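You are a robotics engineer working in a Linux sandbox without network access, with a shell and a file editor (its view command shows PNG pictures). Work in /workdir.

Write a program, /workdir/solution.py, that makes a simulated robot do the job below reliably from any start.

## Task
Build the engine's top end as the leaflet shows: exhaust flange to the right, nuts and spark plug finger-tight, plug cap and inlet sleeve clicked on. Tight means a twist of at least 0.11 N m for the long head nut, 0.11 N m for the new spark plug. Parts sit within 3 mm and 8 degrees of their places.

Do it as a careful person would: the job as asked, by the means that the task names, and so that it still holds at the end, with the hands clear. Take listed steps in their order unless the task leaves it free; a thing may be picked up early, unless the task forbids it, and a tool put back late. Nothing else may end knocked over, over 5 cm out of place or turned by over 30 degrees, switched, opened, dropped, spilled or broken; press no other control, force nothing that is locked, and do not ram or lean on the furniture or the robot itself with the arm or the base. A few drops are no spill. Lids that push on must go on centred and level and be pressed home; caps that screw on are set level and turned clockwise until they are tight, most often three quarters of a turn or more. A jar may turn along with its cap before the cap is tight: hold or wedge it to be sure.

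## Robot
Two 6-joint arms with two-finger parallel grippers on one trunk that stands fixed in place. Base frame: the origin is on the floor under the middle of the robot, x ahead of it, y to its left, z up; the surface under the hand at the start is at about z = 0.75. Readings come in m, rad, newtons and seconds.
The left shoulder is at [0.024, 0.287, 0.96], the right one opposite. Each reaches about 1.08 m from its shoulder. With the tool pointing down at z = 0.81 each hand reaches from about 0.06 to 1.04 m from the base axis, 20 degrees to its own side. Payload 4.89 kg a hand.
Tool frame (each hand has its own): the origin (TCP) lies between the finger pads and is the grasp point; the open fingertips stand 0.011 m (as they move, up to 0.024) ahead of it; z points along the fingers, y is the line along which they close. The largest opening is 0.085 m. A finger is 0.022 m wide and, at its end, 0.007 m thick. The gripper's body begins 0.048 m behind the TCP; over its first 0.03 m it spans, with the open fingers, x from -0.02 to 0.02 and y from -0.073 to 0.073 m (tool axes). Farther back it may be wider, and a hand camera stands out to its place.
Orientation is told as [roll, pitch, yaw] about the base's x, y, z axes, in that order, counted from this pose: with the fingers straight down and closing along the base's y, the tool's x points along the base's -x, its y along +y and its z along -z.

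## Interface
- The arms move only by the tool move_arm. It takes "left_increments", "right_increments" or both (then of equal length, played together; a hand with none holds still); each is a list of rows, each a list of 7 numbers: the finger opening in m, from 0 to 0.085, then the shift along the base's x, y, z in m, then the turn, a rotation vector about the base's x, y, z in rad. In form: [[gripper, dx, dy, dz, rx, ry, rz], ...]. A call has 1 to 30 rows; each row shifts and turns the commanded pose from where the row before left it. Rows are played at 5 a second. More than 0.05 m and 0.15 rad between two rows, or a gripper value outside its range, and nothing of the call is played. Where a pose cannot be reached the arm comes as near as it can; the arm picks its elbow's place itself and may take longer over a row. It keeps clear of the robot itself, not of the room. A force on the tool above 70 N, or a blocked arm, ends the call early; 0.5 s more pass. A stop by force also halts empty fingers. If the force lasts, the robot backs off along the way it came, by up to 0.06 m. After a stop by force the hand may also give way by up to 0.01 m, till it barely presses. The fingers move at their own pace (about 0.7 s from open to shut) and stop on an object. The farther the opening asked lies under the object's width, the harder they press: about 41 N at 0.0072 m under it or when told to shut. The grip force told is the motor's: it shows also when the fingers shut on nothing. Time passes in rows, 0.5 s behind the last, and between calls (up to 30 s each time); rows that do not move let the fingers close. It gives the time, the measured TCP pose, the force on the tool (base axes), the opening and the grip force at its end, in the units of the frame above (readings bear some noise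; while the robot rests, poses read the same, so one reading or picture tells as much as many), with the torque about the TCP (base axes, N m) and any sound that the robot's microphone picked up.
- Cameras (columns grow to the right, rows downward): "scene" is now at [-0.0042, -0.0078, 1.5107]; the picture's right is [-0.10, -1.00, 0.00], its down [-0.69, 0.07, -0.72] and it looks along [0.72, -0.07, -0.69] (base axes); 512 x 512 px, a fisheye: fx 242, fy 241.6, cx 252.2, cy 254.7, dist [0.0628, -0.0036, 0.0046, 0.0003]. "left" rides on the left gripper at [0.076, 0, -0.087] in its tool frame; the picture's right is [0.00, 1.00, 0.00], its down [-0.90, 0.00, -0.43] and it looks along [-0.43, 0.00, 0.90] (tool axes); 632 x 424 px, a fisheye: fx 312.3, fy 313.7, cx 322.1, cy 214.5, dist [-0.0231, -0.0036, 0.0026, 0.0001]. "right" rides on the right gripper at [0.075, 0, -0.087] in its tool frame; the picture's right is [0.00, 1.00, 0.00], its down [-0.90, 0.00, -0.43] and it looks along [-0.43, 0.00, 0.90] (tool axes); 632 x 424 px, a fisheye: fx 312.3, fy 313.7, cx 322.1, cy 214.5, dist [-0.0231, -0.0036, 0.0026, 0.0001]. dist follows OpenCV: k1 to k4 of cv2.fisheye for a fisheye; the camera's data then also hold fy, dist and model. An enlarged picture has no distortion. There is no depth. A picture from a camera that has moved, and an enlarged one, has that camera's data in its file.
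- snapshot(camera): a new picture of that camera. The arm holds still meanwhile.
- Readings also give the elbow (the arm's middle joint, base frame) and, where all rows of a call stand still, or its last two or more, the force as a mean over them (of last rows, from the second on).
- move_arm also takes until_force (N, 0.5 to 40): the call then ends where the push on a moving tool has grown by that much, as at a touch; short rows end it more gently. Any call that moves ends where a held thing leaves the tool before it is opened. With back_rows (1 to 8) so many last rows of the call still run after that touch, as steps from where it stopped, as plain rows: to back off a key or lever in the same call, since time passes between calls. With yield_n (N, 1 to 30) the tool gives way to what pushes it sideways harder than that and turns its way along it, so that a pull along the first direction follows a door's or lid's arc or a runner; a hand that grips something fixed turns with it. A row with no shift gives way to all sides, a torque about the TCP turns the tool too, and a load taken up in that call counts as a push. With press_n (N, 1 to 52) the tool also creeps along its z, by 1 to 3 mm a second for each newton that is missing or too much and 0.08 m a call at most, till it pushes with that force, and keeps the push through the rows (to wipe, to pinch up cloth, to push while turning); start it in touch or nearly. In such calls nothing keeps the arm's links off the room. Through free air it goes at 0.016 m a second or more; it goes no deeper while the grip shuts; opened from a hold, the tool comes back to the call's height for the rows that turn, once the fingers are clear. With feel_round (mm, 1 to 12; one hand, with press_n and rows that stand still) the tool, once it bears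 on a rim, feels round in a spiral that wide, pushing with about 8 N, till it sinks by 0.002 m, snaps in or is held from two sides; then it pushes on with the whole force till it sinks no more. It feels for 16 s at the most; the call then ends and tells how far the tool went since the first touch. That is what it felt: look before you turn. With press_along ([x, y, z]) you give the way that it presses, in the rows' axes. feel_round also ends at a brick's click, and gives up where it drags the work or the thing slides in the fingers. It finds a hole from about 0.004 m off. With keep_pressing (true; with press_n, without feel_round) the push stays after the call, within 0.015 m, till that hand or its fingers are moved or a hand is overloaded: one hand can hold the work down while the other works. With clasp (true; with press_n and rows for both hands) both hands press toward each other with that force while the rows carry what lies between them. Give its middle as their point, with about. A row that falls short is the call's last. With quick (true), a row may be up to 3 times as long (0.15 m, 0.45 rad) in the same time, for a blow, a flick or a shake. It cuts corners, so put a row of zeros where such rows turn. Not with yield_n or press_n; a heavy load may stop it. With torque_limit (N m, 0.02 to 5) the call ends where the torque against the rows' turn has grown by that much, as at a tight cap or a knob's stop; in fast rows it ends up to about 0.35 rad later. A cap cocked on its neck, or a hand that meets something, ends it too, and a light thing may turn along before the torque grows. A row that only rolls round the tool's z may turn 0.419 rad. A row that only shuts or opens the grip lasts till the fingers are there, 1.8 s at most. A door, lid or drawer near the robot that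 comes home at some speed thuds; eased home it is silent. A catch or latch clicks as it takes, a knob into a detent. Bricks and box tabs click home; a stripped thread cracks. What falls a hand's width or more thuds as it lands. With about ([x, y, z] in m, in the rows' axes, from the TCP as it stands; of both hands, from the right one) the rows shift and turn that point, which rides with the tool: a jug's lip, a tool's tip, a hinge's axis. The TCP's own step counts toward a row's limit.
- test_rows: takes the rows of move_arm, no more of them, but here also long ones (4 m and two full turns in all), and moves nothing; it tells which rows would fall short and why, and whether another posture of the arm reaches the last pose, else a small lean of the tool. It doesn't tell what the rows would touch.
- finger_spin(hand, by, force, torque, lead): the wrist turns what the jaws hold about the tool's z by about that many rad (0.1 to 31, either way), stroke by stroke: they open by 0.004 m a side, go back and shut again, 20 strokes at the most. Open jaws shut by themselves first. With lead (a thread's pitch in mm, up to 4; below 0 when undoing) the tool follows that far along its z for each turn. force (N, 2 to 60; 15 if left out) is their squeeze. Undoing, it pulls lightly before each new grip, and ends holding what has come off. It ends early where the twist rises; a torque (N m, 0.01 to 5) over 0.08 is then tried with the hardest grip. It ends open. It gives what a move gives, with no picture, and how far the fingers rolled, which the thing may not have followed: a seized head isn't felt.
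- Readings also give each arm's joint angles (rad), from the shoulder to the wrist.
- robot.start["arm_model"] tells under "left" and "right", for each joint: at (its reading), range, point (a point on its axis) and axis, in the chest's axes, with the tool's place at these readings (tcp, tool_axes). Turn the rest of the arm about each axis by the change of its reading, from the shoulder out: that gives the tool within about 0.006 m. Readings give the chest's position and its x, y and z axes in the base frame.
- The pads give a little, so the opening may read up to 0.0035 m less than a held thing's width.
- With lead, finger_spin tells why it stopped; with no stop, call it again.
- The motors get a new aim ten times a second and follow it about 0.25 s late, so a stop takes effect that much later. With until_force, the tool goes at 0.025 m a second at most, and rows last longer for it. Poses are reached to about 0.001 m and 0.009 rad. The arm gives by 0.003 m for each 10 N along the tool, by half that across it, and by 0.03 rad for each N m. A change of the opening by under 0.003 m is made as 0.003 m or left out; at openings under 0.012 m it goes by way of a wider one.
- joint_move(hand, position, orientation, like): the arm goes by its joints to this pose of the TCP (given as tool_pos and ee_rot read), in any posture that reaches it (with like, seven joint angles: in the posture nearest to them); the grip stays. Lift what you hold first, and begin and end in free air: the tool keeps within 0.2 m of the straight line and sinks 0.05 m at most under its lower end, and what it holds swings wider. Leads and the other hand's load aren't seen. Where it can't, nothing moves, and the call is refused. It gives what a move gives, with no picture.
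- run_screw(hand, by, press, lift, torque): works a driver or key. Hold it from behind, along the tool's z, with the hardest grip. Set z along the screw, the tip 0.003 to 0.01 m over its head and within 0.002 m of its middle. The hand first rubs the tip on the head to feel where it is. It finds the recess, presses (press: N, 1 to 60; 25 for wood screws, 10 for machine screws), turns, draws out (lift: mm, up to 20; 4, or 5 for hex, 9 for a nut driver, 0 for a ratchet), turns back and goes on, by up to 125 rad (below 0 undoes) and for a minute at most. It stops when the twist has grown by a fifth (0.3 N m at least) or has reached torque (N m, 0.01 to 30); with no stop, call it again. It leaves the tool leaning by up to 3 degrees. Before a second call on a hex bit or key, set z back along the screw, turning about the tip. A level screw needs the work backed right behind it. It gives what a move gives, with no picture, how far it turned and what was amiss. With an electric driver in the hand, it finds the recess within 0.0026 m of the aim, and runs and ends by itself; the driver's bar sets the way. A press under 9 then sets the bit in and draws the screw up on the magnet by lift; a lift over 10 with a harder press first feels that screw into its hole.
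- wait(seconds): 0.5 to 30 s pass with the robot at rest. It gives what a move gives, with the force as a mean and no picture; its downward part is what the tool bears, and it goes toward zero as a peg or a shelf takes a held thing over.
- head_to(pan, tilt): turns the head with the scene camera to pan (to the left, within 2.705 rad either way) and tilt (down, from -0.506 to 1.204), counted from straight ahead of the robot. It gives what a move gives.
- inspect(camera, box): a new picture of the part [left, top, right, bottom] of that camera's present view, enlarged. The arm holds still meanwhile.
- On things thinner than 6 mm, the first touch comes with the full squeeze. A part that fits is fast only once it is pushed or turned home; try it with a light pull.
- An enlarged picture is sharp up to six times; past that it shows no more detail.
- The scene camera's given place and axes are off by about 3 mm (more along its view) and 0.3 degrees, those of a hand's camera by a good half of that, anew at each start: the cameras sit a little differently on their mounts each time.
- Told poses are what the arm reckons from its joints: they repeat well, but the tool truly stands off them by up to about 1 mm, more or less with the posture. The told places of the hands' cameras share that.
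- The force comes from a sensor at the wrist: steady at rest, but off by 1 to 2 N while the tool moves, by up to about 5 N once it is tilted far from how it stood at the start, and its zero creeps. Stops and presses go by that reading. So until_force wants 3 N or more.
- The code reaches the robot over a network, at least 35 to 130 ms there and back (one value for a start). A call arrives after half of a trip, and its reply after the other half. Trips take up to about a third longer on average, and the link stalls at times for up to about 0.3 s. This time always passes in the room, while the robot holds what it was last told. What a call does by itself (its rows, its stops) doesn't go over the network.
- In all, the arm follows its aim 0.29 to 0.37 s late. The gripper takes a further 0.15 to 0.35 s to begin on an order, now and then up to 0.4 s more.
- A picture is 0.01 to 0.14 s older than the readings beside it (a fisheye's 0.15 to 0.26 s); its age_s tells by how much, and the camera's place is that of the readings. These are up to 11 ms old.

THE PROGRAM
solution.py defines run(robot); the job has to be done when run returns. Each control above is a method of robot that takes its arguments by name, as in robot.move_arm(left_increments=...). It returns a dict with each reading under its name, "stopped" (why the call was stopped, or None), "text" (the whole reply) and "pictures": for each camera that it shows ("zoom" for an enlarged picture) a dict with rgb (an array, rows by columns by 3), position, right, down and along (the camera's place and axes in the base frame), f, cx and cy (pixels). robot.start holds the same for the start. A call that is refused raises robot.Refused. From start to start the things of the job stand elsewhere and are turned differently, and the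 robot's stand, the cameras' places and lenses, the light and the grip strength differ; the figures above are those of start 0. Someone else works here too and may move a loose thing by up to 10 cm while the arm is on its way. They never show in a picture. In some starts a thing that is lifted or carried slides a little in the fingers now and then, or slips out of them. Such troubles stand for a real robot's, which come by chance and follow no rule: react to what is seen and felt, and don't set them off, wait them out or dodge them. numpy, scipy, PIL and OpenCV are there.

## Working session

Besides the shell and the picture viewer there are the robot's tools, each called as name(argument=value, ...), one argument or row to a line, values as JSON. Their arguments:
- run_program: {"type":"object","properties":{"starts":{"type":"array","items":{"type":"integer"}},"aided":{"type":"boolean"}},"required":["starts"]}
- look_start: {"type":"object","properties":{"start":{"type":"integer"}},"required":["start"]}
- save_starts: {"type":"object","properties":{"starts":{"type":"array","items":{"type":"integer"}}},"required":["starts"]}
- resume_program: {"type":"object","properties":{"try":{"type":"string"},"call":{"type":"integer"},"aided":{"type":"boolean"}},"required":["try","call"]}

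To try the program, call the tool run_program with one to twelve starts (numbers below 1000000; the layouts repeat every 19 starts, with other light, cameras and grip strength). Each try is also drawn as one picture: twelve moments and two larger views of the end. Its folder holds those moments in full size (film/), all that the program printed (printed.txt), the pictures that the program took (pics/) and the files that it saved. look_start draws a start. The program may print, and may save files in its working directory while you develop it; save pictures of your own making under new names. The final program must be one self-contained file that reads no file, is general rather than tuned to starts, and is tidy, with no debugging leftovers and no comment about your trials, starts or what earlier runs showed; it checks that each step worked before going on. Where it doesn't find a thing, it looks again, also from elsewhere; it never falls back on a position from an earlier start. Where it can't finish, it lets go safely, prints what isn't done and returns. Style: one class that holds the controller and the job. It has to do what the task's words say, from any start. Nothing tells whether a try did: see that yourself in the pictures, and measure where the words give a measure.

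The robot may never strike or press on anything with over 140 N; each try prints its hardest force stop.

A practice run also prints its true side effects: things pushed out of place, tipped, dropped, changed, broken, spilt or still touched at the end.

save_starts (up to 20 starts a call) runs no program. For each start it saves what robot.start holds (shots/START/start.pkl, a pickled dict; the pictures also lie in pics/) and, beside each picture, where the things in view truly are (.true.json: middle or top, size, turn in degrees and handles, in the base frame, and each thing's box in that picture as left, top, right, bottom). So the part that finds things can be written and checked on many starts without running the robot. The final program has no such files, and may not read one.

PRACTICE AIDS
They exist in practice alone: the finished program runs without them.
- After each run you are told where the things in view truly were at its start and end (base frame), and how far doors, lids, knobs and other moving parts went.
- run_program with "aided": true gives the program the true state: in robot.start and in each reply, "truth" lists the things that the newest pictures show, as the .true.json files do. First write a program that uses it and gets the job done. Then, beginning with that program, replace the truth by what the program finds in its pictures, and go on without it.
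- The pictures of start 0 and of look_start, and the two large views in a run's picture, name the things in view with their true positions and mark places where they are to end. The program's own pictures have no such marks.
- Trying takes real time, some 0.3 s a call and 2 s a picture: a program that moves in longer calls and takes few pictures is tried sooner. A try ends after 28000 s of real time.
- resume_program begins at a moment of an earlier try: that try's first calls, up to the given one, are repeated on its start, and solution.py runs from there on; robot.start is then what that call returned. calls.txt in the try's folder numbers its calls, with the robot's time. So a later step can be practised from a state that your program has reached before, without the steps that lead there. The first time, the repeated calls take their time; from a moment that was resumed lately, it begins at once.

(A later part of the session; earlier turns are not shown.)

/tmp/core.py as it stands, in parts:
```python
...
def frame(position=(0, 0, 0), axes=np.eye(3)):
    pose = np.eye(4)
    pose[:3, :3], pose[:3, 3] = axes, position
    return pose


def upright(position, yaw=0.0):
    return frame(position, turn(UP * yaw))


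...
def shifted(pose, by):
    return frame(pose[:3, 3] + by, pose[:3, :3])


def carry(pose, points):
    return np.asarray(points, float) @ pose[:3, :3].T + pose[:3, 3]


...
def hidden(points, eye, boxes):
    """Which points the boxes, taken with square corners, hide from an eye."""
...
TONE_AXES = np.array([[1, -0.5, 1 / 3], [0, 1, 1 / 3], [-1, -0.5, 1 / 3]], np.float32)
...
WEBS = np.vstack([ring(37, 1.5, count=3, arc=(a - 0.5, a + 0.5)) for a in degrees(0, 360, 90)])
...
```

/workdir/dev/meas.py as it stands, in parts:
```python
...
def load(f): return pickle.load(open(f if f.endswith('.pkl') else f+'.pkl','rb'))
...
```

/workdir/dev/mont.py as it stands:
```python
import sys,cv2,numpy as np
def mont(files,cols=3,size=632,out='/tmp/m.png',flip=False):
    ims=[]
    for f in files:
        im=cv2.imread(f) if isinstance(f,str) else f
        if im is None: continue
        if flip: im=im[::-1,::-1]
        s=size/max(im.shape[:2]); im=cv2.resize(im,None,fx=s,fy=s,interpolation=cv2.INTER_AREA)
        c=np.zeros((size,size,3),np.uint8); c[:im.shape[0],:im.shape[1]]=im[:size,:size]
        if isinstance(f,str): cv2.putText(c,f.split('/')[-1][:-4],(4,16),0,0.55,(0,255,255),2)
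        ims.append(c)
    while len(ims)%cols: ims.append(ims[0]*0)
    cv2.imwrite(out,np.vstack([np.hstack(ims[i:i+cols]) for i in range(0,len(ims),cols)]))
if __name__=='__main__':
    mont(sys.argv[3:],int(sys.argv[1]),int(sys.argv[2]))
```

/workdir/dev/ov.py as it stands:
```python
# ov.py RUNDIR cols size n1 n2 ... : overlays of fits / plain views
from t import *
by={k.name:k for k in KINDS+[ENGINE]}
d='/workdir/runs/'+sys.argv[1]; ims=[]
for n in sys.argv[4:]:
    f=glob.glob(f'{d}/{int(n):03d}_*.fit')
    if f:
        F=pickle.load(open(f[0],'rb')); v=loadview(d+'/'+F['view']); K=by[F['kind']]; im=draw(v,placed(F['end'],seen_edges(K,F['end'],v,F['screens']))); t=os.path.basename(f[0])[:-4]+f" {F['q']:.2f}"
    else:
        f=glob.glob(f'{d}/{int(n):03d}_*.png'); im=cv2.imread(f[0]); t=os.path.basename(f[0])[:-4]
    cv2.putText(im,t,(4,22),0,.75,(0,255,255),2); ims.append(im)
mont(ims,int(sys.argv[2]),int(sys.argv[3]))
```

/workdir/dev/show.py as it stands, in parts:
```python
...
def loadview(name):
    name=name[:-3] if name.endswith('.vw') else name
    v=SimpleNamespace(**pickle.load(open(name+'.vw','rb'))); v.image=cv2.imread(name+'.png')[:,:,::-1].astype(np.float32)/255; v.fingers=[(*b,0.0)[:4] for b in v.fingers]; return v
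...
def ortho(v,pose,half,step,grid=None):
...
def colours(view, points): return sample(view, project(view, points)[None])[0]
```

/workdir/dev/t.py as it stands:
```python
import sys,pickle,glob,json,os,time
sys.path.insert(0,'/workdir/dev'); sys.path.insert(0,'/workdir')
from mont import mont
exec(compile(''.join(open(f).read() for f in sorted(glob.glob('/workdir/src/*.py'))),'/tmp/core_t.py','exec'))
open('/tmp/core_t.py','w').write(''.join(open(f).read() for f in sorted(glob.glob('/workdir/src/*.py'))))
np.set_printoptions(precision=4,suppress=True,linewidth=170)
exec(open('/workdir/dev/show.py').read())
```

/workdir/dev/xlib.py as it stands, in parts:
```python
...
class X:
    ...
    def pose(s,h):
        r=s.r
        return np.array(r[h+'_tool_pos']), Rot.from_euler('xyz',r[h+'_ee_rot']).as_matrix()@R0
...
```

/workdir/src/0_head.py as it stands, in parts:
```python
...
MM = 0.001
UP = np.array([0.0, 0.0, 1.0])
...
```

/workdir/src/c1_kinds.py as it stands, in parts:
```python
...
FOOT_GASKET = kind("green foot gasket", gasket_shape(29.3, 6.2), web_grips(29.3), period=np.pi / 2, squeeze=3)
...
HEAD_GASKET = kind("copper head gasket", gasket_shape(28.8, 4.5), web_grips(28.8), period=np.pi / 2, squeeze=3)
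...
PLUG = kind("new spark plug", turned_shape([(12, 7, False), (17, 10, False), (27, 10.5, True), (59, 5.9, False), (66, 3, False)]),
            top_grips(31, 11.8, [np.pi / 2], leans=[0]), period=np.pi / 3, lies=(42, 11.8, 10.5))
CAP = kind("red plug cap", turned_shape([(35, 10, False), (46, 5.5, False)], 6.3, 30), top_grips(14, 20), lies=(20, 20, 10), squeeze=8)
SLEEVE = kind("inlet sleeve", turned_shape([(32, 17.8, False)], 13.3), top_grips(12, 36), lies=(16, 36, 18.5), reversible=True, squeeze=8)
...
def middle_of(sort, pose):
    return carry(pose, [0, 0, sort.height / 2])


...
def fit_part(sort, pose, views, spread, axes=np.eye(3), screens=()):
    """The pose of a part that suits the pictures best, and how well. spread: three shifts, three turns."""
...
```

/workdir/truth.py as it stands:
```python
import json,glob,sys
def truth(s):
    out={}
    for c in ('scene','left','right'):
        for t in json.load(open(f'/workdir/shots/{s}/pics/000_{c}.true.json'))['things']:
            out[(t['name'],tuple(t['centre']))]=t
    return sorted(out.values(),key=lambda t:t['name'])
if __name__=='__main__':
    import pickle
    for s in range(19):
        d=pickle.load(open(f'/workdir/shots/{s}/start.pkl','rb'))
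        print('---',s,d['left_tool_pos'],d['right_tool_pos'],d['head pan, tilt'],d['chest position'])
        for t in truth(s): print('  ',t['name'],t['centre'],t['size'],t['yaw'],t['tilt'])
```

```bash
cd /workdir/dev && python3 ov.py 024_start2 3 520 22 90 104 107 111 120; python3 - <<'E'
import pickle
d=pickle.load(open('/workdir/shots/0/start.pkl','rb')); print(list(d))
E
grep -n -i -E "snap|heard|click" ../runs/024_start2/calls.txt | head
```

```text
['stopped', 'text', 'clock', 'left_tool_pos', 'left_ee_rot', 'left_force', 'left_moment', 'left_finger_gap', 'left_finger_force', 'left_joint angles', 'left_elbow', 'right_tool_pos', 'right_ee_rot', 'right_force', 'right_moment', 'right_finger_gap', 'right_finger_force', 'right_joint angles', 'right_elbow', 'chest position', 'chest axes', 'head pan, tilt', 'pictures', 'arm_model']
1:1 0.1 s snapshot
```

View /tmp/m.png

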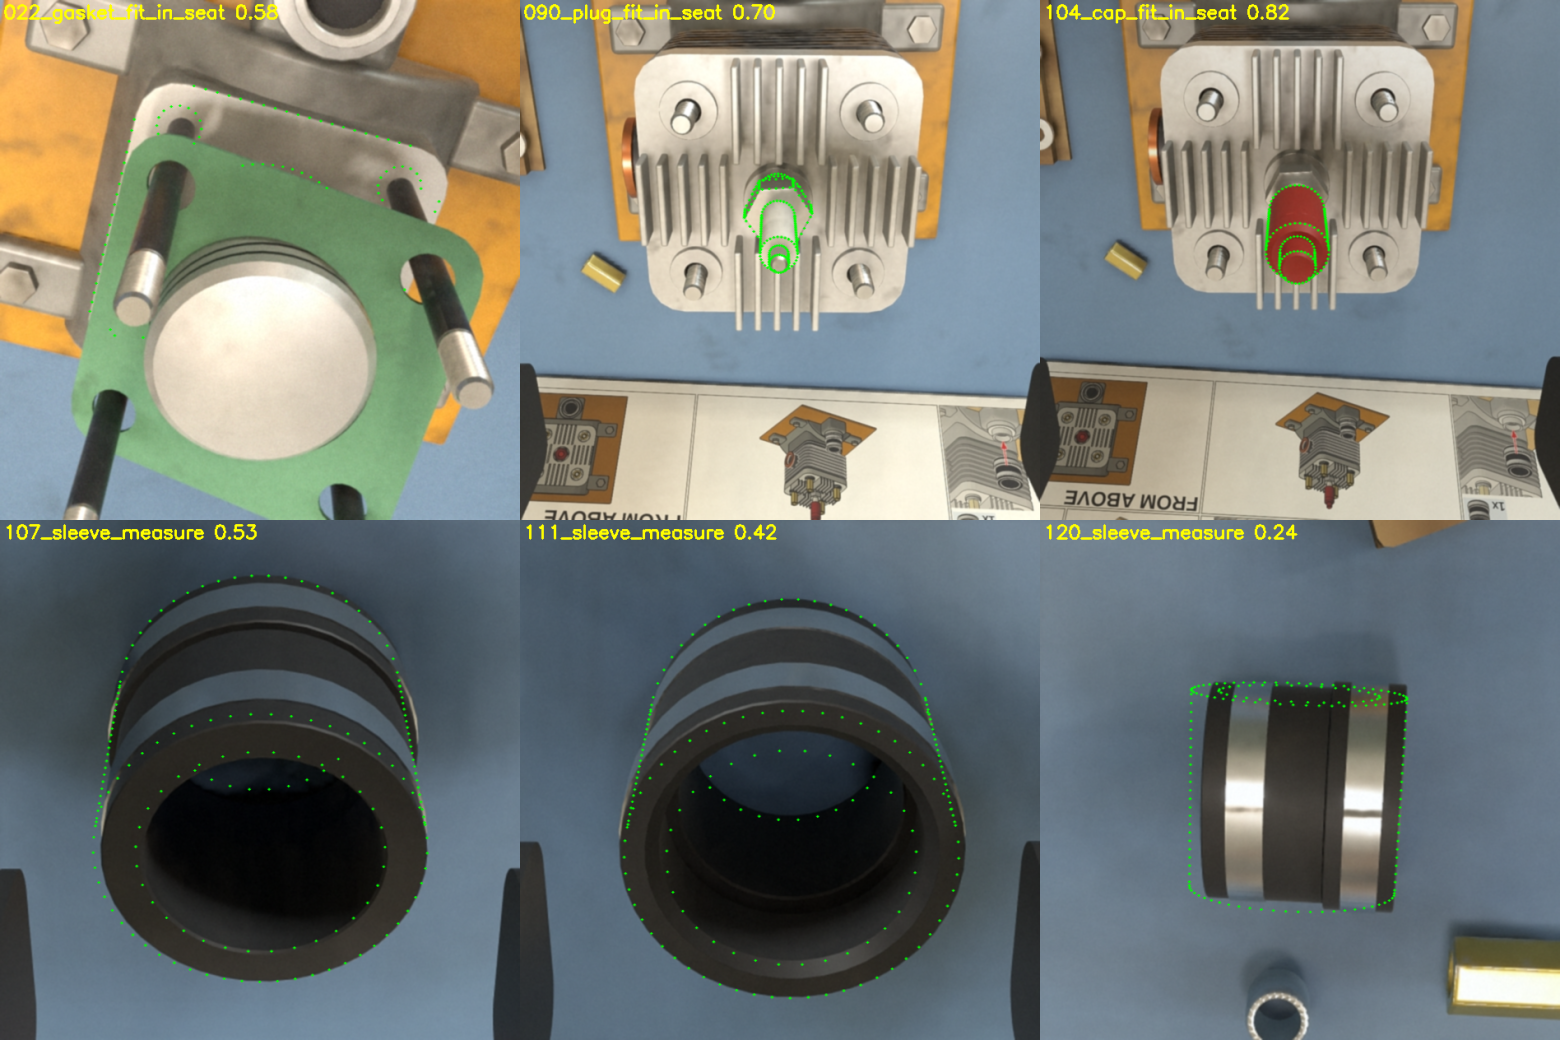

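```bash
cd /workdir/dev && cat > m4.py <<'E'
from t import *
d='/workdir/runs/024_start2/'
def F(n): return pickle.load(open(glob.glob(d+f'{n:03d}_*.fit')[0],'rb'))
ims=[]
for n in (106,107,111,110):
    f=F(n); v=loadview(d+f['view']); p=f['end']; print(n,p[:3,3],v.pose[:3,3]-p[:3,3])
    ims.append(ortho(v,frame(p[:3,3]+[0,0,.032]),.024,.00008,.005))
for n in (120,122):
    f=F(n); v=loadview(d+f['view']); p=f['end']; m=middle_of(SLEEVE,p); yaw=np.arctan2(p[1,2],p[0,2]); print(n,m,v.pose[:3,3]-m)
    ims.append(ortho(v,upright(m,yaw),.024,.00008,.005))
ims=[cv2.convertScaleAbs(i,alpha=2.0) for i in ims]
mont(ims,3,560)
E
python3 m4.py; python3 ../truth.py | grep sleeve; grep -o "inlet sleeve[^;]*" ../runs/024_start2/*.txt | head
```

```text
106 [ 0.7756 -0.3259  0.7503] [-0.0404 -0.002   0.2982]
107 [ 0.7751 -0.3262  0.7502] [-0.0874 -0.0006  0.1467]
111 [ 0.733  -0.3608  0.7504] [-0.0396  0.0651  0.1555]
110 [ 0.7325 -0.3597  0.7505] [-0.0226  0.0358  0.2978]
120 [ 0.7044 -0.3577  0.769 ] [-0.0132 -0.0409  0.2823]
122 [ 0.704  -0.3598  0.7689] [-0.0146 -0.0378  0.2824]
   inlet sleeve [0.776, -0.326, 0.766] [0.037, 0.037, 0.032] 3.0 0
   inlet sleeve [0.803, -0.492, 0.766] [0.037, 0.037, 0.032] -160.0 0
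   inlet sleeve [0.923, -0.4, 0.766] [0.037, 0.037, 0.032] 138.0 0
   inlet sleeve [0.8, -0.485, 0.766] [0.037, 0.037, 0.032] 168.0 0
   inlet sleeve [0.71, -0.412, 0.766] [0.037, 0.037, 0.032] -161.0 0
   inlet sleeve [0.767, -0.385, 0.766] [0.037, 0.037, 0.032] 148.0 0
   inlet sleeve [0.756, -0.518, 0.766] [0.037, 0.037, 0.032] 159.0 0
   inlet sleeve [0.778, -0.326, 0.766] [0.037, 0.037, 0.032] 16.0 0
../runs/024_start2/printed.txt:inlet sleeve
../runs/024_start2/printed.txt:inlet sleeve right at [   1.5 -256.    15.9] lean 7 w 36/45 cost 0.3 -> seat
../runs/024_start2/printed.txt:inlet sleeve.
../runs/024_start2/printed.txt:inlet sleeve is no longer where it was.
../runs/024_start2/printed.txt:inlet sleeve right at [ -41.7 -289.8   16. ] lean 0 w 36/45 cost 1.1 -> seat
../runs/024_start2/printed.txt:inlet sleeve.
../runs/024_start2/printed.txt:inlet sleeve right at [ -43.4 -290.5   16. ] lean 14 w 36/45 cost 1.5 -> seat
../runs/024_start2/printed.txt:inlet sleeve.
../runs/024_start2/printed.txt:inlet sleeve right at [ -44.2 -294.2   16. ] lean 7 w 36/45 cost 1.8 -> seat
../runs/024_start2/printed.txt:inlet sleeve.
```

View /tmp/m.png

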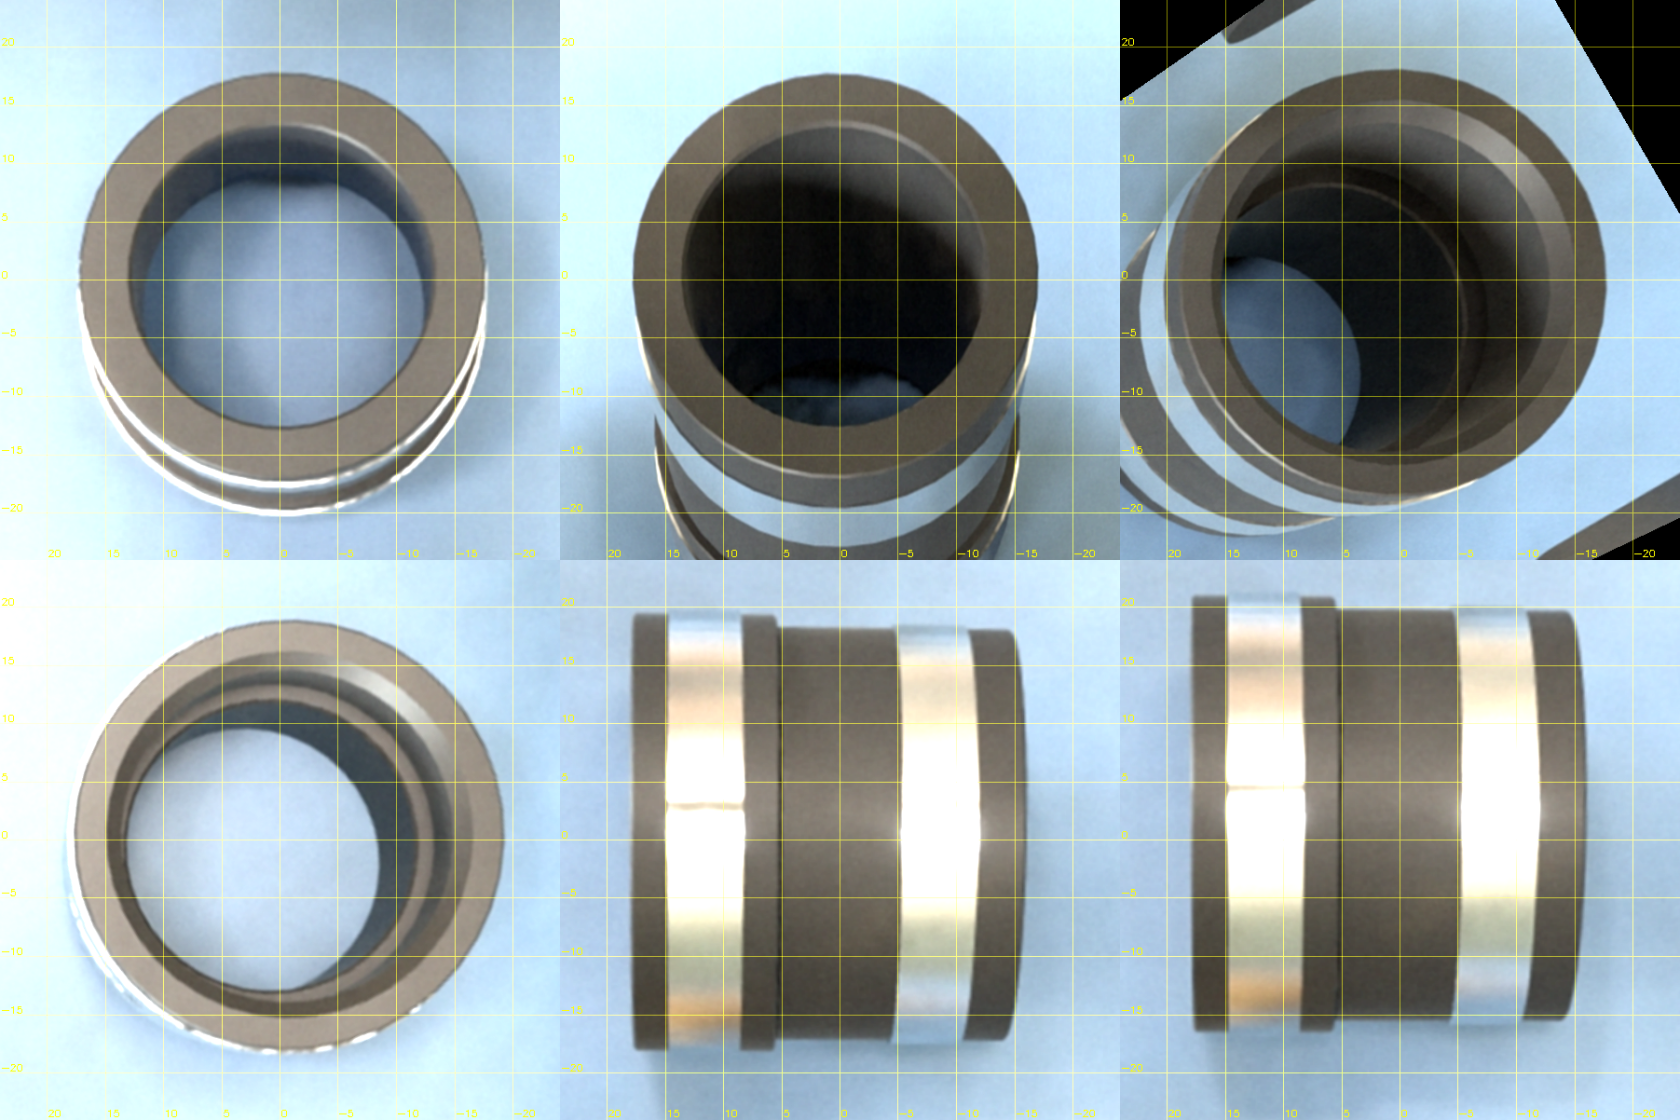

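```bash
cd /workdir/dev && cat > m5.py <<'E'
from t import *
d='/workdir/runs/024_start2/'
def F(n,d=d): return pickle.load(open(glob.glob(d+f'{n:03d}_*.fit')[0],'rb'))
for n,K in ((86,PLUG),(88,PLUG),(90,PLUG),(104,CAP)):
    f=F(n); v=loadview(d+f['view'])
    for dz in (0,2,4,6):
        p,q=fit_part(K,shifted(f['start'],dz*MM*UP),[v],[1.5*MM,1.5*MM,.1*MM,0.005,0.005,.3*(K is PLUG)])
        print(n,dz,round(q,2),np.round((p-f['start'])[:3,3]*1000,1))
for dd,n,K in (('024_start2',2,FOOT_GASKET),('024_start2',22,FOOT_GASKET),('024_start2',42,FOOT_GASKET),('022_start0',9,FOOT_GASKET),('023_start1',19,FOOT_GASKET),('024_start2',60,HEAD_GASKET),('022_start0',27,HEAD_GASKET),('024_start2',51,HEAD_GASKET)):
    dd='/workdir/runs/'+dd+'/'; f=F(n,dd); v=loadview(dd+f['view']); p=f['start']
    if n==51: p=shifted(p,.07*UP)
    pts=carry(p,WEBS[:,:3]*MM); pts=pts[~hidden(pts,v.pose[:3,3],f['screens'])]
    t=np.log(colours(v,pts)+.04)@TONE_AXES
    print(n,K.name,'warm',t[:,0].round(2),'green',t[:,1].round(2))
E
python3 m5.py
```

```text
86 0 0.69 [ 0.5 -0.1 -0. ]
86 2 0.63 [-0.4 -0.   2. ]
86 4 0.64 [-1.4  0.1  4. ]
86 6 0.62 [-2.4  0.2  6. ]
88 0 0.68 [ 0.5 -0.1 -0. ]
88 2 0.63 [-0.5  0.   2. ]
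88 4 0.62 [-1.5  0.2  4. ]
88 6 0.58 [-2.5  0.1  6. ]
90 0 0.68 [ 0.5 -0.1 -0. ]
90 2 0.63 [-0.4  0.1  2. ]
90 4 0.61 [-1.5  0.2  4. ]
90 6 0.58 [-2.5  0.2  6. ]
104 0 0.7 [ 1.6 -0.1  0. ]
104 2 0.83 [ 0.8 -0.   2. ]
104 4 0.79 [-0.2 -0.   4. ]
104 6 0.67 [-1.  0.  6.]
2 green foot gasket warm [0.14 0.24 0.23 0.23 0.22] green [0.15 0.03 0.03 0.03 0.03]
22 green foot gasket warm [0.26 0.24 0.23] green [0.04 0.02 0.04]
42 green foot gasket warm [0.07 0.03 0.02 0.03 0.08] green [0.29 0.28 0.28 0.27 0.3 ]
9 green foot gasket warm [-0.08 -0.13 -0.1  -0.08] green [0.31 0.31 0.3  0.3 ]
19 green foot gasket warm [ 0.03 -0.02 -0.01  0.01] green [0.3  0.3  0.28 0.29]
60 copper head gasket warm [1.06 1.09 1.09 1.12 1.07 1.13 1.07 1.01 0.99 1.11 1.09 1.09] green [ 0.03  0.03  0.01  0.03 -0.    0.02  0.    0.05  0.08  0.03  0.01  0.02]
27 copper head gasket warm [0.97 0.98 0.98 0.99 1.02 1.04 0.96 0.9  0.96 1.   0.99 0.98] green [0.04 0.04 0.04 0.04 0.03 0.04 0.04 0.04 0.04 0.05 0.05 0.05]
51 copper head gasket warm [0.18 0.13 0.1  0.07 0.14 0.11 0.15 0.18 0.23 0.15 0.01 0.01] green [0.03 0.05 0.04 0.04 0.04 0.05 0.02 0.03 0.05 0.02 0.01 0.  ]
```

```bash
cd /workdir && wc -l src/*.py && cat build.sh && cat src/0_head.py src/c1_kinds.py
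```

```text
   41 src/0_head.py
  238 src/a_geo.py
   80 src/b_space.py
  287 src/c1_kinds.py
  166 src/c2_find.py
  270 src/d_control.py
   75 src/e1_station.py
   68 src/e2_survey.py
   95 src/f_plan.py
  159 src/g_handle.py
  240 src/h_fit.py
 1719 total
#!/bin/bash
# build.sh            -> final solution.py
# build.sh dev/x.py   -> solution.py = sources + dev harness + xbase + x.py
cd /workdir
cat src/*.py > /tmp/core.py
if [ -n "$1" ]; then cat /tmp/core.py dev/harness.py dev/xbase.py "$1" > solution.py; else cp /tmp/core.py solution.py; fi
python3 -m py_compile solution.py && wc -l solution.py
"""Builds the top end of the engine with two arms, guided by the cameras and by touch.

Every part has an edge model. A part is found by matching its model in a plan view, measured by
fitting the model to close pictures, measured again in the fingers, put in its place under a force
guard, and looked at once more before the next step. Lengths are metres; MM marks millimetres.
"""
import itertools
from types import SimpleNamespace

import cv2
import numpy as np
from scipy.spatial.transform import Rotation

MM = 0.001
UP = np.array([0.0, 0.0, 1.0])
HANDS = ("left", "right")
BENCH_HEIGHT = 0.75
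WIDE_OPEN = 0.085
ROLL_LIMIT = 2.95
FAINT_EDGE = 0.02
EDGE_NOISE = 0.5 * MM
FAIR_FIT = 0.3
SEATED_FIT = 0.42
GOOD_FIT = 0.55
QUARTERS = [(1, 1), (-1, 1), (-1, -1), (1, -1)]
PICK_PLAY = 9 * MM
RELEASE_PLAY = 5 * MM
HOVER = 22 * MM
THREAD_PITCH = 1.25
FINGER_TIGHT = 0.2
ATTEMPTS = 8


class Setback(Exception):
    """A step went wrong in a way that another attempt may put right."""


class Unfinished(Exception):
    """The job cannot go on."""




# ---------------------------------------------------------------- the parts, in millimetres
# A shape gives its edges as seen from an eye, tells which points lie inside it, and lists the
# boxes (low corner, high corner, rounding) that it fills.

def square(half):
    return [(a * half, b * half) for a, b in QUARTERS]


def hexagon(flat):
    return [flat / np.cos(np.pi / 6) * heading(np.pi / 6 + k * np.pi / 3)[:2] for k in range(6)]


def stud_holes(radius, z, shade=0):
    return np.vstack([ring(radius, z, x, y, shade, 16) for x, y in square(32.5)])


def post(radius, low, high, x=0.0, y=0.0):
    return (x - radius, y - radius, low), (x + radius, y + radius, high), radius


def slab(half, low, high):
    return (-half, -half, low), (half, half, high), 10


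def turned_shape(sections, bore=0.0, depth=np.inf):
    """Sections (top, radius, is a hexagon) stacked along z, bored from the bottom to a depth."""
    tops = np.array([section[0] for section in sections], float)
    height = tops[-1]

    def edges(eye):
        found = [ring(bore, z) for z in (0, height) if bore and z < depth]
        for low, (high, radius, six) in zip([0, *tops], sections):
            count = int(2 + (high - low) / 1.5)
            if six:
                found += [outline(hexagon(radius), z, count=5) for z in (low, high)]
                found += [line([*corner, low], [*corner, high], count=count) for corner in hexagon(radius)]
            else:
                found += [ring(radius, z, count=int(20 + 2 * radius)) for z in (low, high)]
                found += [flanks(eye, radius, low, high, count=count)]
        return np.vstack(found)

    def inside(points):
        radius, six = np.array(sections, float)[np.minimum(np.searchsorted(tops, points[:, 2]), len(tops) - 1), 1:].T
        out = np.hypot(points[:, 0], points[:, 1])
        flat = abs(points @ np.transpose([heading(k * np.pi / 3) for k in range(3)])).max(1)
        return ((np.where(six, flat, out) < radius - 0.15) & (abs(points[:, 2] - height / 2) < height / 2 - 0.15)
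                & ((out > bore + 0.15) | (points[:, 2] > depth) | (bore == 0)))

    return dict(edges=edges, inside=inside, solids=[post(radius * (1.155 if six else 1), low, high)
                                                    for low, (high, radius, six) in zip([0, *tops], sections)])


def polished(shape, cone):
    """A tube whose sides mirror their surroundings: from within cone of its axis only the nearer end shows."""
    def edges(eye):
        found = shape["edges"](eye)
        if abs(unit(eye)[2]) < np.cos(cone):
            return found
        return found[found[:, 2] == (found[:, 2].max() if eye[2] > 0 else 0)]

    return {**shape, "edges": edges}


def gasket_shape(bore, hole):
    found = np.vstack([outline(square(45), 1.5, count=20, trim=12), ring(bore, 1.5, count=64), stud_holes(hole, 1.5)])
    return dict(edges=lambda eye: found, inside=lambda points: points[:, 2] < 0, solids=[slab(45, 0, 1.5)])


def barrel_shape():
    found = np.vstack([outline(square(45), 70, -1, 20, trim=12), ring(28.5, 69, shade=1, count=64), stud_holes(6.05, 70, 1)])
    return dict(edges=lambda eye: found, inside=lambda points: points[:, 2] < 0,
                solids=[slab(52, 0, 65), slab(45, 0, 70), ((40, -18, 15), (66, 18, 52), 0)])


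def head_shape():
    fins = [(x, y, 16.5) for x in (-15, -7.5, 0, 7.5, 15) for y in (-33.5, 33.5)]
    fins += [(side * x, 0, 15.3) for x in (20, 27.3, 34.6, 42, 49.3) for side in (-1, 1)]
    found = np.vstack([outline(square(52), 12, count=20, trim=15), stud_holes(4.6, 15, 1), stud_holes(10.2, 15),
                       ring(7.4, 18, shade=1), ring(12.7, 18),
                       *[line([x + side * 1.2, y - half, 30], [x + side * 1.2, y + half, 30], count=3)
                         for x, y, half in fins for side in (-1, 1)]])
    middle, half = np.array([(x, y) for x, y, _ in fins]), np.array([(1.1, half) for _, _, half in fins])

    def inside(points):
        return (points[:, 2] < 29.8) & (abs(points[:, None, :2] - middle) < half).all(-1).any(-1)

    groups = [((x - wide, y - long, 0), (x + wide, y + long, 30), 0) for side in (-1, 1)
              for x, y, wide, long in ((0, side * 33.5, 16.2, 16.5), (side * 34.65, 0, 15.85, 15.3))]
    return dict(edges=lambda eye: found, inside=inside, solids=[slab(52, 0, 11.5), *groups])


def engine_shape():
    fixed = np.vstack([outline([(77.8, 95.7), (-107.6, 95.7), (-107.6, -95.7), (77.8, -95.7)], 3.6, count=24),
                       outline(square(46), 48, -1, 16, trim=12), ring(25.65, 110, shade=-1, count=48),
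                       ring(11.1, 53.4, -82, shade=1), ring(13.6, 53.4, -82), stud_holes(3, 153)])

    def inside(points):
        x, y, z = points.T
        return ((np.hypot(x, y) < 26) & (z < 109)) | ((abs(x) < 60) & (abs(y) < 50) & (z < 40)) | (
            (np.hypot(x + 82, y) < 17) & (z < 50))

    solids = [((-108, -96, 0), (78, 96, 3.6), 0), ((-57, -86, 0), (-34, 86, 17), 0), ((34, -86, 0), (57, 86, 17), 0),
              ((-102, -22, 0), (0, 22, 42), 0), ((-65, -55, 0), (65, 55, 36), 0), slab(46, 0, 48),
              post(13.6, 0, 53.4, -82), post(27.5, 0, 110), *[post(4, 0, 153, x, y) for x, y in square(32.5)]]
    return dict(edges=lambda eye: np.vstack([fixed, *[flanks(eye, 3.95, low, high, x, y, shade) for x, y in square(32.5)
                                                     for low, high, shade in ((100, 135, 1), (141, 151, 0))]]),
                inside=inside, solids=solids)


# ---------------------------------------------------------------- grips

def pinch(point, width, yaw=0.0, lean=0.0, cant=0.0, cost=0.0):
    """A grip: the tool in the part's frame, with the middle of the fingertips at a point."""
    tips = downward(np.array(point) * MM, yaw, lean) @ frame(axes=turn([cant, 0, 0]))
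    return SimpleNamespace(tool=tips @ frame([0, 0, -tip_reach(width * MM)]), width=width * MM, cost=cost + abs(lean) + abs(cant))


def top_grips(depth, width, yaws=(0.0,), x=0.0, y=0.0, leans=(0, -0.12, 0.12, -0.25, 0.25), cants=(0,), cost=0.0):
    """Grips from above whose lowest finger corner stands at the height depth."""
    return [pinch((x, y, depth + 11 * abs(np.sin(lean))), width, yaw, lean, cant, cost)
            for yaw, lean, cant in itertools.product(yaws, leans, cants)]


def side_grips(along, width, lies_at, length):
    """Grips on a part that lies on its side. Those that lean towards its top can stand it up;
    the others, and those on its two ends, serve to take it out of a tight place."""
    def depth(slant):
        return min(lies_at - 0.9 - 11 * abs(np.sin(slant)), 7)

    grips = [pinch((-depth(slant), 0, along), width, np.pi, slant - np.pi / 2) for slant in (0.44, 0.52, 0.0, -0.3)]
    grips += [pinch((-2, 0, along), width, np.pi, -np.pi / 2, cost=0.3)]
    for side, aside in itertools.product((-1, 1), (0, -6, 6)):
        grip = pinch((aside, 0, -depth(0)), length, cost=2 + abs(aside) / 20)
        grip.tool = frame([0, 0, length / 2 * MM], np.array([[0, 0, 1], [side, 0, 0], [0, side, 0]])) @ grip.tool
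        grips.append(grip)
    return grips


def web_grips(bore):
    """Grips on a gasket's web, with one finger in the bore."""
    inner = np.sqrt(bore ** 2 - 11 ** 2)
    return [grip for aside in (0, -3, 3) for grip in
            top_grips(-4, 45 - inner, SIDEWAYS, -(45 + inner) / 2, aside, (0,) if aside else (0, -0.15, 0.15),
                      (0, -0.11, 0.11, -0.2, 0.2), abs(aside) / 3)]


def wall_grips():
    return [grip for k in range(4) for grip in
            top_grips(61, 25.7, np.add(SIDEWAYS, k * np.pi / 2), *(39.15 * heading(k * np.pi / 2)[:2]))]


def kind(name, shape, grips, count=1, period=0.0, lies=None, reversible=False, squeeze=12.0):
    """A sort of part.

    It looks the same after a turn by period (0: any turn). If it can lie on its side, lies is: where
    along it to grip, its width there, and the height of its axis.
    """
    low, high = np.min([s[0] for s in shape["solids"]], 0) * MM, np.max([s[1] for s in shape["solids"]], 0) * MM
    return SimpleNamespace(name=name, grips=grips, count=count, period=period, reversible=reversible,
                           side_grips=lies and side_grips(*lies, high[2] / MM), lies_at=lies and lies[2] * MM, squeeze=squeeze * MM,
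                           low=low, high=high, height=high[2], radius=np.hypot(high[0], high[2] / 2), **shape)


SIDEWAYS = (-np.pi / 2, np.pi / 2)
ENGINE = kind("engine", engine_shape(), [], period=2 * np.pi)
DOWEL = kind("hollow dowel", polished(turned_shape([(16, 5.6, False)], 4.4), 0.72),
             top_grips(2.5, 11.5, leans=(-0.45, -0.55)) + top_grips(5, 11.5, leans=[0], cost=1),
             2, lies=(11, 11.5, 5.75), reversible=True)
FOOT_GASKET = kind("green foot gasket", gasket_shape(29.3, 6.2), web_grips(29.3), period=np.pi / 2, squeeze=3)
BARREL = kind("cylinder barrel", barrel_shape(), wall_grips(), period=2 * np.pi)
HEAD_GASKET = kind("copper head gasket", gasket_shape(28.8, 4.5), web_grips(28.8), period=np.pi / 2, squeeze=3)
HEAD = kind("cylinder head", head_shape(), top_grips(18, 32.4, SIDEWAYS, y=30) + top_grips(18, 30.6, (0, np.pi), x=31, cost=0.1),
            period=np.pi)
WASHER = kind("head washer", turned_shape([(2.4, 9.5, False)], 4.6),
              [pinch((7, 0, -1), 19, yaw, lean) for yaw in (0, np.pi) for lean in (0, -0.12, 0.12)], 4)
NUT = kind("long head nut", polished(turned_shape([(24, 6.5, True)], 4.2), 0.33), top_grips(14.5, 13, [np.pi / 2], leans=[0]),
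           4, period=np.pi / 3, lies=(12, 15, 6.5), reversible=True)
PLUG = kind("new spark plug", turned_shape([(12, 7, False), (17, 10, False), (27, 10.5, True), (59, 5.9, False), (66, 3, False)]),
            top_grips(31, 11.8, [np.pi / 2], leans=[0]), period=np.pi / 3, lies=(42, 11.8, 10.5))
CAP = kind("red plug cap", turned_shape([(35, 10, False), (46, 5.5, False)], 6.3, 30), top_grips(14, 20), lies=(20, 20, 10), squeeze=8)
SLEEVE = kind("inlet sleeve", turned_shape([(32, 17.8, False)], 13.3), top_grips(12, 36), lies=(16, 36, 18.5), reversible=True, squeeze=8)
POKES = [pinch((47, 0, 2), 0, 0, lean) for lean in (0.25, 0.35)]
KINDS = [DOWEL, FOOT_GASKET, BARREL, HEAD_GASKET, HEAD, WASHER, NUT, PLUG, CAP, SLEEVE]

# The bench, the walls, the shelves and the holders that are fixed beside the engine, in its frame.
GASKET_RACK = (-144, 290, 0), (85, 378, 3)
WASHER_RAIL = (-143, -156, 0), (35, -142, 12)
PLUG_BLOCK = (-134, -361, 0), (-94, -321, 20)
BENCH = (-192, -660, -50), (410, 452, 0)
HOLDERS = [GASKET_RACK, ((-144, 308, 0), (85, 316, 12)), ((-144, 352, 0), (85, 360, 12)),
           WASHER_RAIL, ((-143, -164, 0), (35, -134, 3)), PLUG_BLOCK]
WALLS = [((-600, -775, -750), (600, -675, 1500)), ((430, -700, -750), (530, 1200, 1500)), ((-35, 460, -750), (450, 1500, 1500))]


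# ---------------------------------------------------------------- the leaflet

def step(sort, place, height, entry=153, let_go=None, yaw=0.0, finish="set", guide=ENGINE):
    """A part's seat in the engine's frame. Its bottom first meets its guide at the height entry,
    and the hand carries it down to the height let_go."""
    return SimpleNamespace(kind=sort, pose=upright(np.array([*place, height]) * MM, yaw), finish=finish, guide=guide,
                           entry=(entry - height) * MM, let_go=0.0 if let_go is None else (let_go - height) * MM)


MIDDLE, STUDS = (0, 0), square(32.5)
LEAFLET = [step(DOWEL, STUDS[1], 48), step(DOWEL, STUDS[3], 48),
           step(FOOT_GASKET, MIDDLE, 48, let_go=116),
           step(BARREL, MIDDLE, 49.5, yaw=-np.pi / 2),
           step(HEAD_GASKET, MIDDLE, 119.5, let_go=125.5),
           step(HEAD, MIDDLE, 121, let_go=131, yaw=np.pi / 2),
           *[step(WASHER, stud, 136, let_go=148.5) for stud in STUDS],
           *[step(NUT, STUDS[k], 138.4, finish="screw") for k in (0, 2, 1, 3)],
           step(PLUG, MIDDLE, 127, entry=139, finish="screw", guide=HEAD),
           step(CAP, MIDDLE, 163, entry=193, finish="click", guide=PLUG),
           step(SLEEVE, (-82, 0), 42, entry=53.4, finish="click")]


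# ---------------------------------------------------------------- measuring parts

def middle_of(sort, pose):
    return carry(pose, [0, 0, sort.height / 2])


def solids(sort, pose):
    return [box(pose, *solid) for solid in sort.solids]


def is_large(sort):
    return sort.high[0] > 0.04


def is_lying(pose):
    return bool(abs(pose[2, 2]) < 0.7)


def is_home(seat, pose):
    return np.linalg.norm((pose - seat.pose)[:3, 3]) < 2.5 * MM and angle_between(pose[:3, 2], UP) < 0.09


def likenesses(sort, pose):
    """The poses in which a part looks as it does in this one."""
    if is_lying(pose):
        return [pose, pose @ frame([0, 0, sort.height], turn([np.pi, 0, 0]))][:1 + sort.reversible]
    return [pose @ upright((0, 0, 0), yaw) for yaw in np.arange(0, 6.28, sort.period or np.pi / 12)]


def load_balls(held):
    """A held part as balls in the tool frame."""
    low, high = held.kind.low, held.kind.high
    radius = min(0.012, (high - low).min() / 2)
    lines = [np.linspace(a + radius, b - radius, int((b - a) / 0.02) + 2) for a, b in zip(low, high)]
    points = carry(held.grip, list(itertools.product(*lines)))
    return np.column_stack([points, np.full(len(points), radius)])


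def seen_edges(sort, pose, view, screens=()):
    """A part's edges, in its own frame, that neither itself, the fingers nor other boxes hide."""
    eye = carry(inverse(pose), view.pose[:3, 3])
    edges = sort.edges(eye / MM) * [MM, MM, MM, 1, 1, 1, 1]
    edges = unhidden(edges, eye, lambda points: sort.inside(points / MM))
    return edges[~hidden(carry(pose, edges[:, :3]), view.pose[:3, 3], [*screens, *view.fingers])]


def nudged(pose, values, axes, pivot):
    """A pose shifted along and turned about the given axes, the turn being about pivot."""
    spin = turn(axes @ values[3:6])
    return frame(pivot + spin @ (pose[:3, 3] - pivot) + axes @ values[:3], spin @ pose[:3, :3])


def fit_part(sort, pose, views, spread, axes=np.eye(3), screens=()):
    """The pose of a part that suits the pictures best, and how well. spread: three shifts, three turns."""
    spread = np.array(spread, float)
    for share in (1, 0.6, 0.3):
        seen = [(view, seen_edges(sort, pose, view, screens)) for view in views]
        seen = [(view, edges[in_picture(view, carry(pose, edges[:, :3]))]) for view, edges in seen]
        seen = [(view, edges) for view, edges in seen if len(edges) > 12]
        if not seen:
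            return pose, 0.0
        start, pivot = pose, middle_of(sort, pose)

        def scene(values):
            return [(view, placed(nudged(start, values, axes, pivot), edges)) for view, edges in seen]

        values, quality = fit_edges(scene, share * spread, (0.7, 0.5, 0.4), sweep=share > 0.5)
        pose = nudged(start, values, axes, pivot)
    return pose, quality
```

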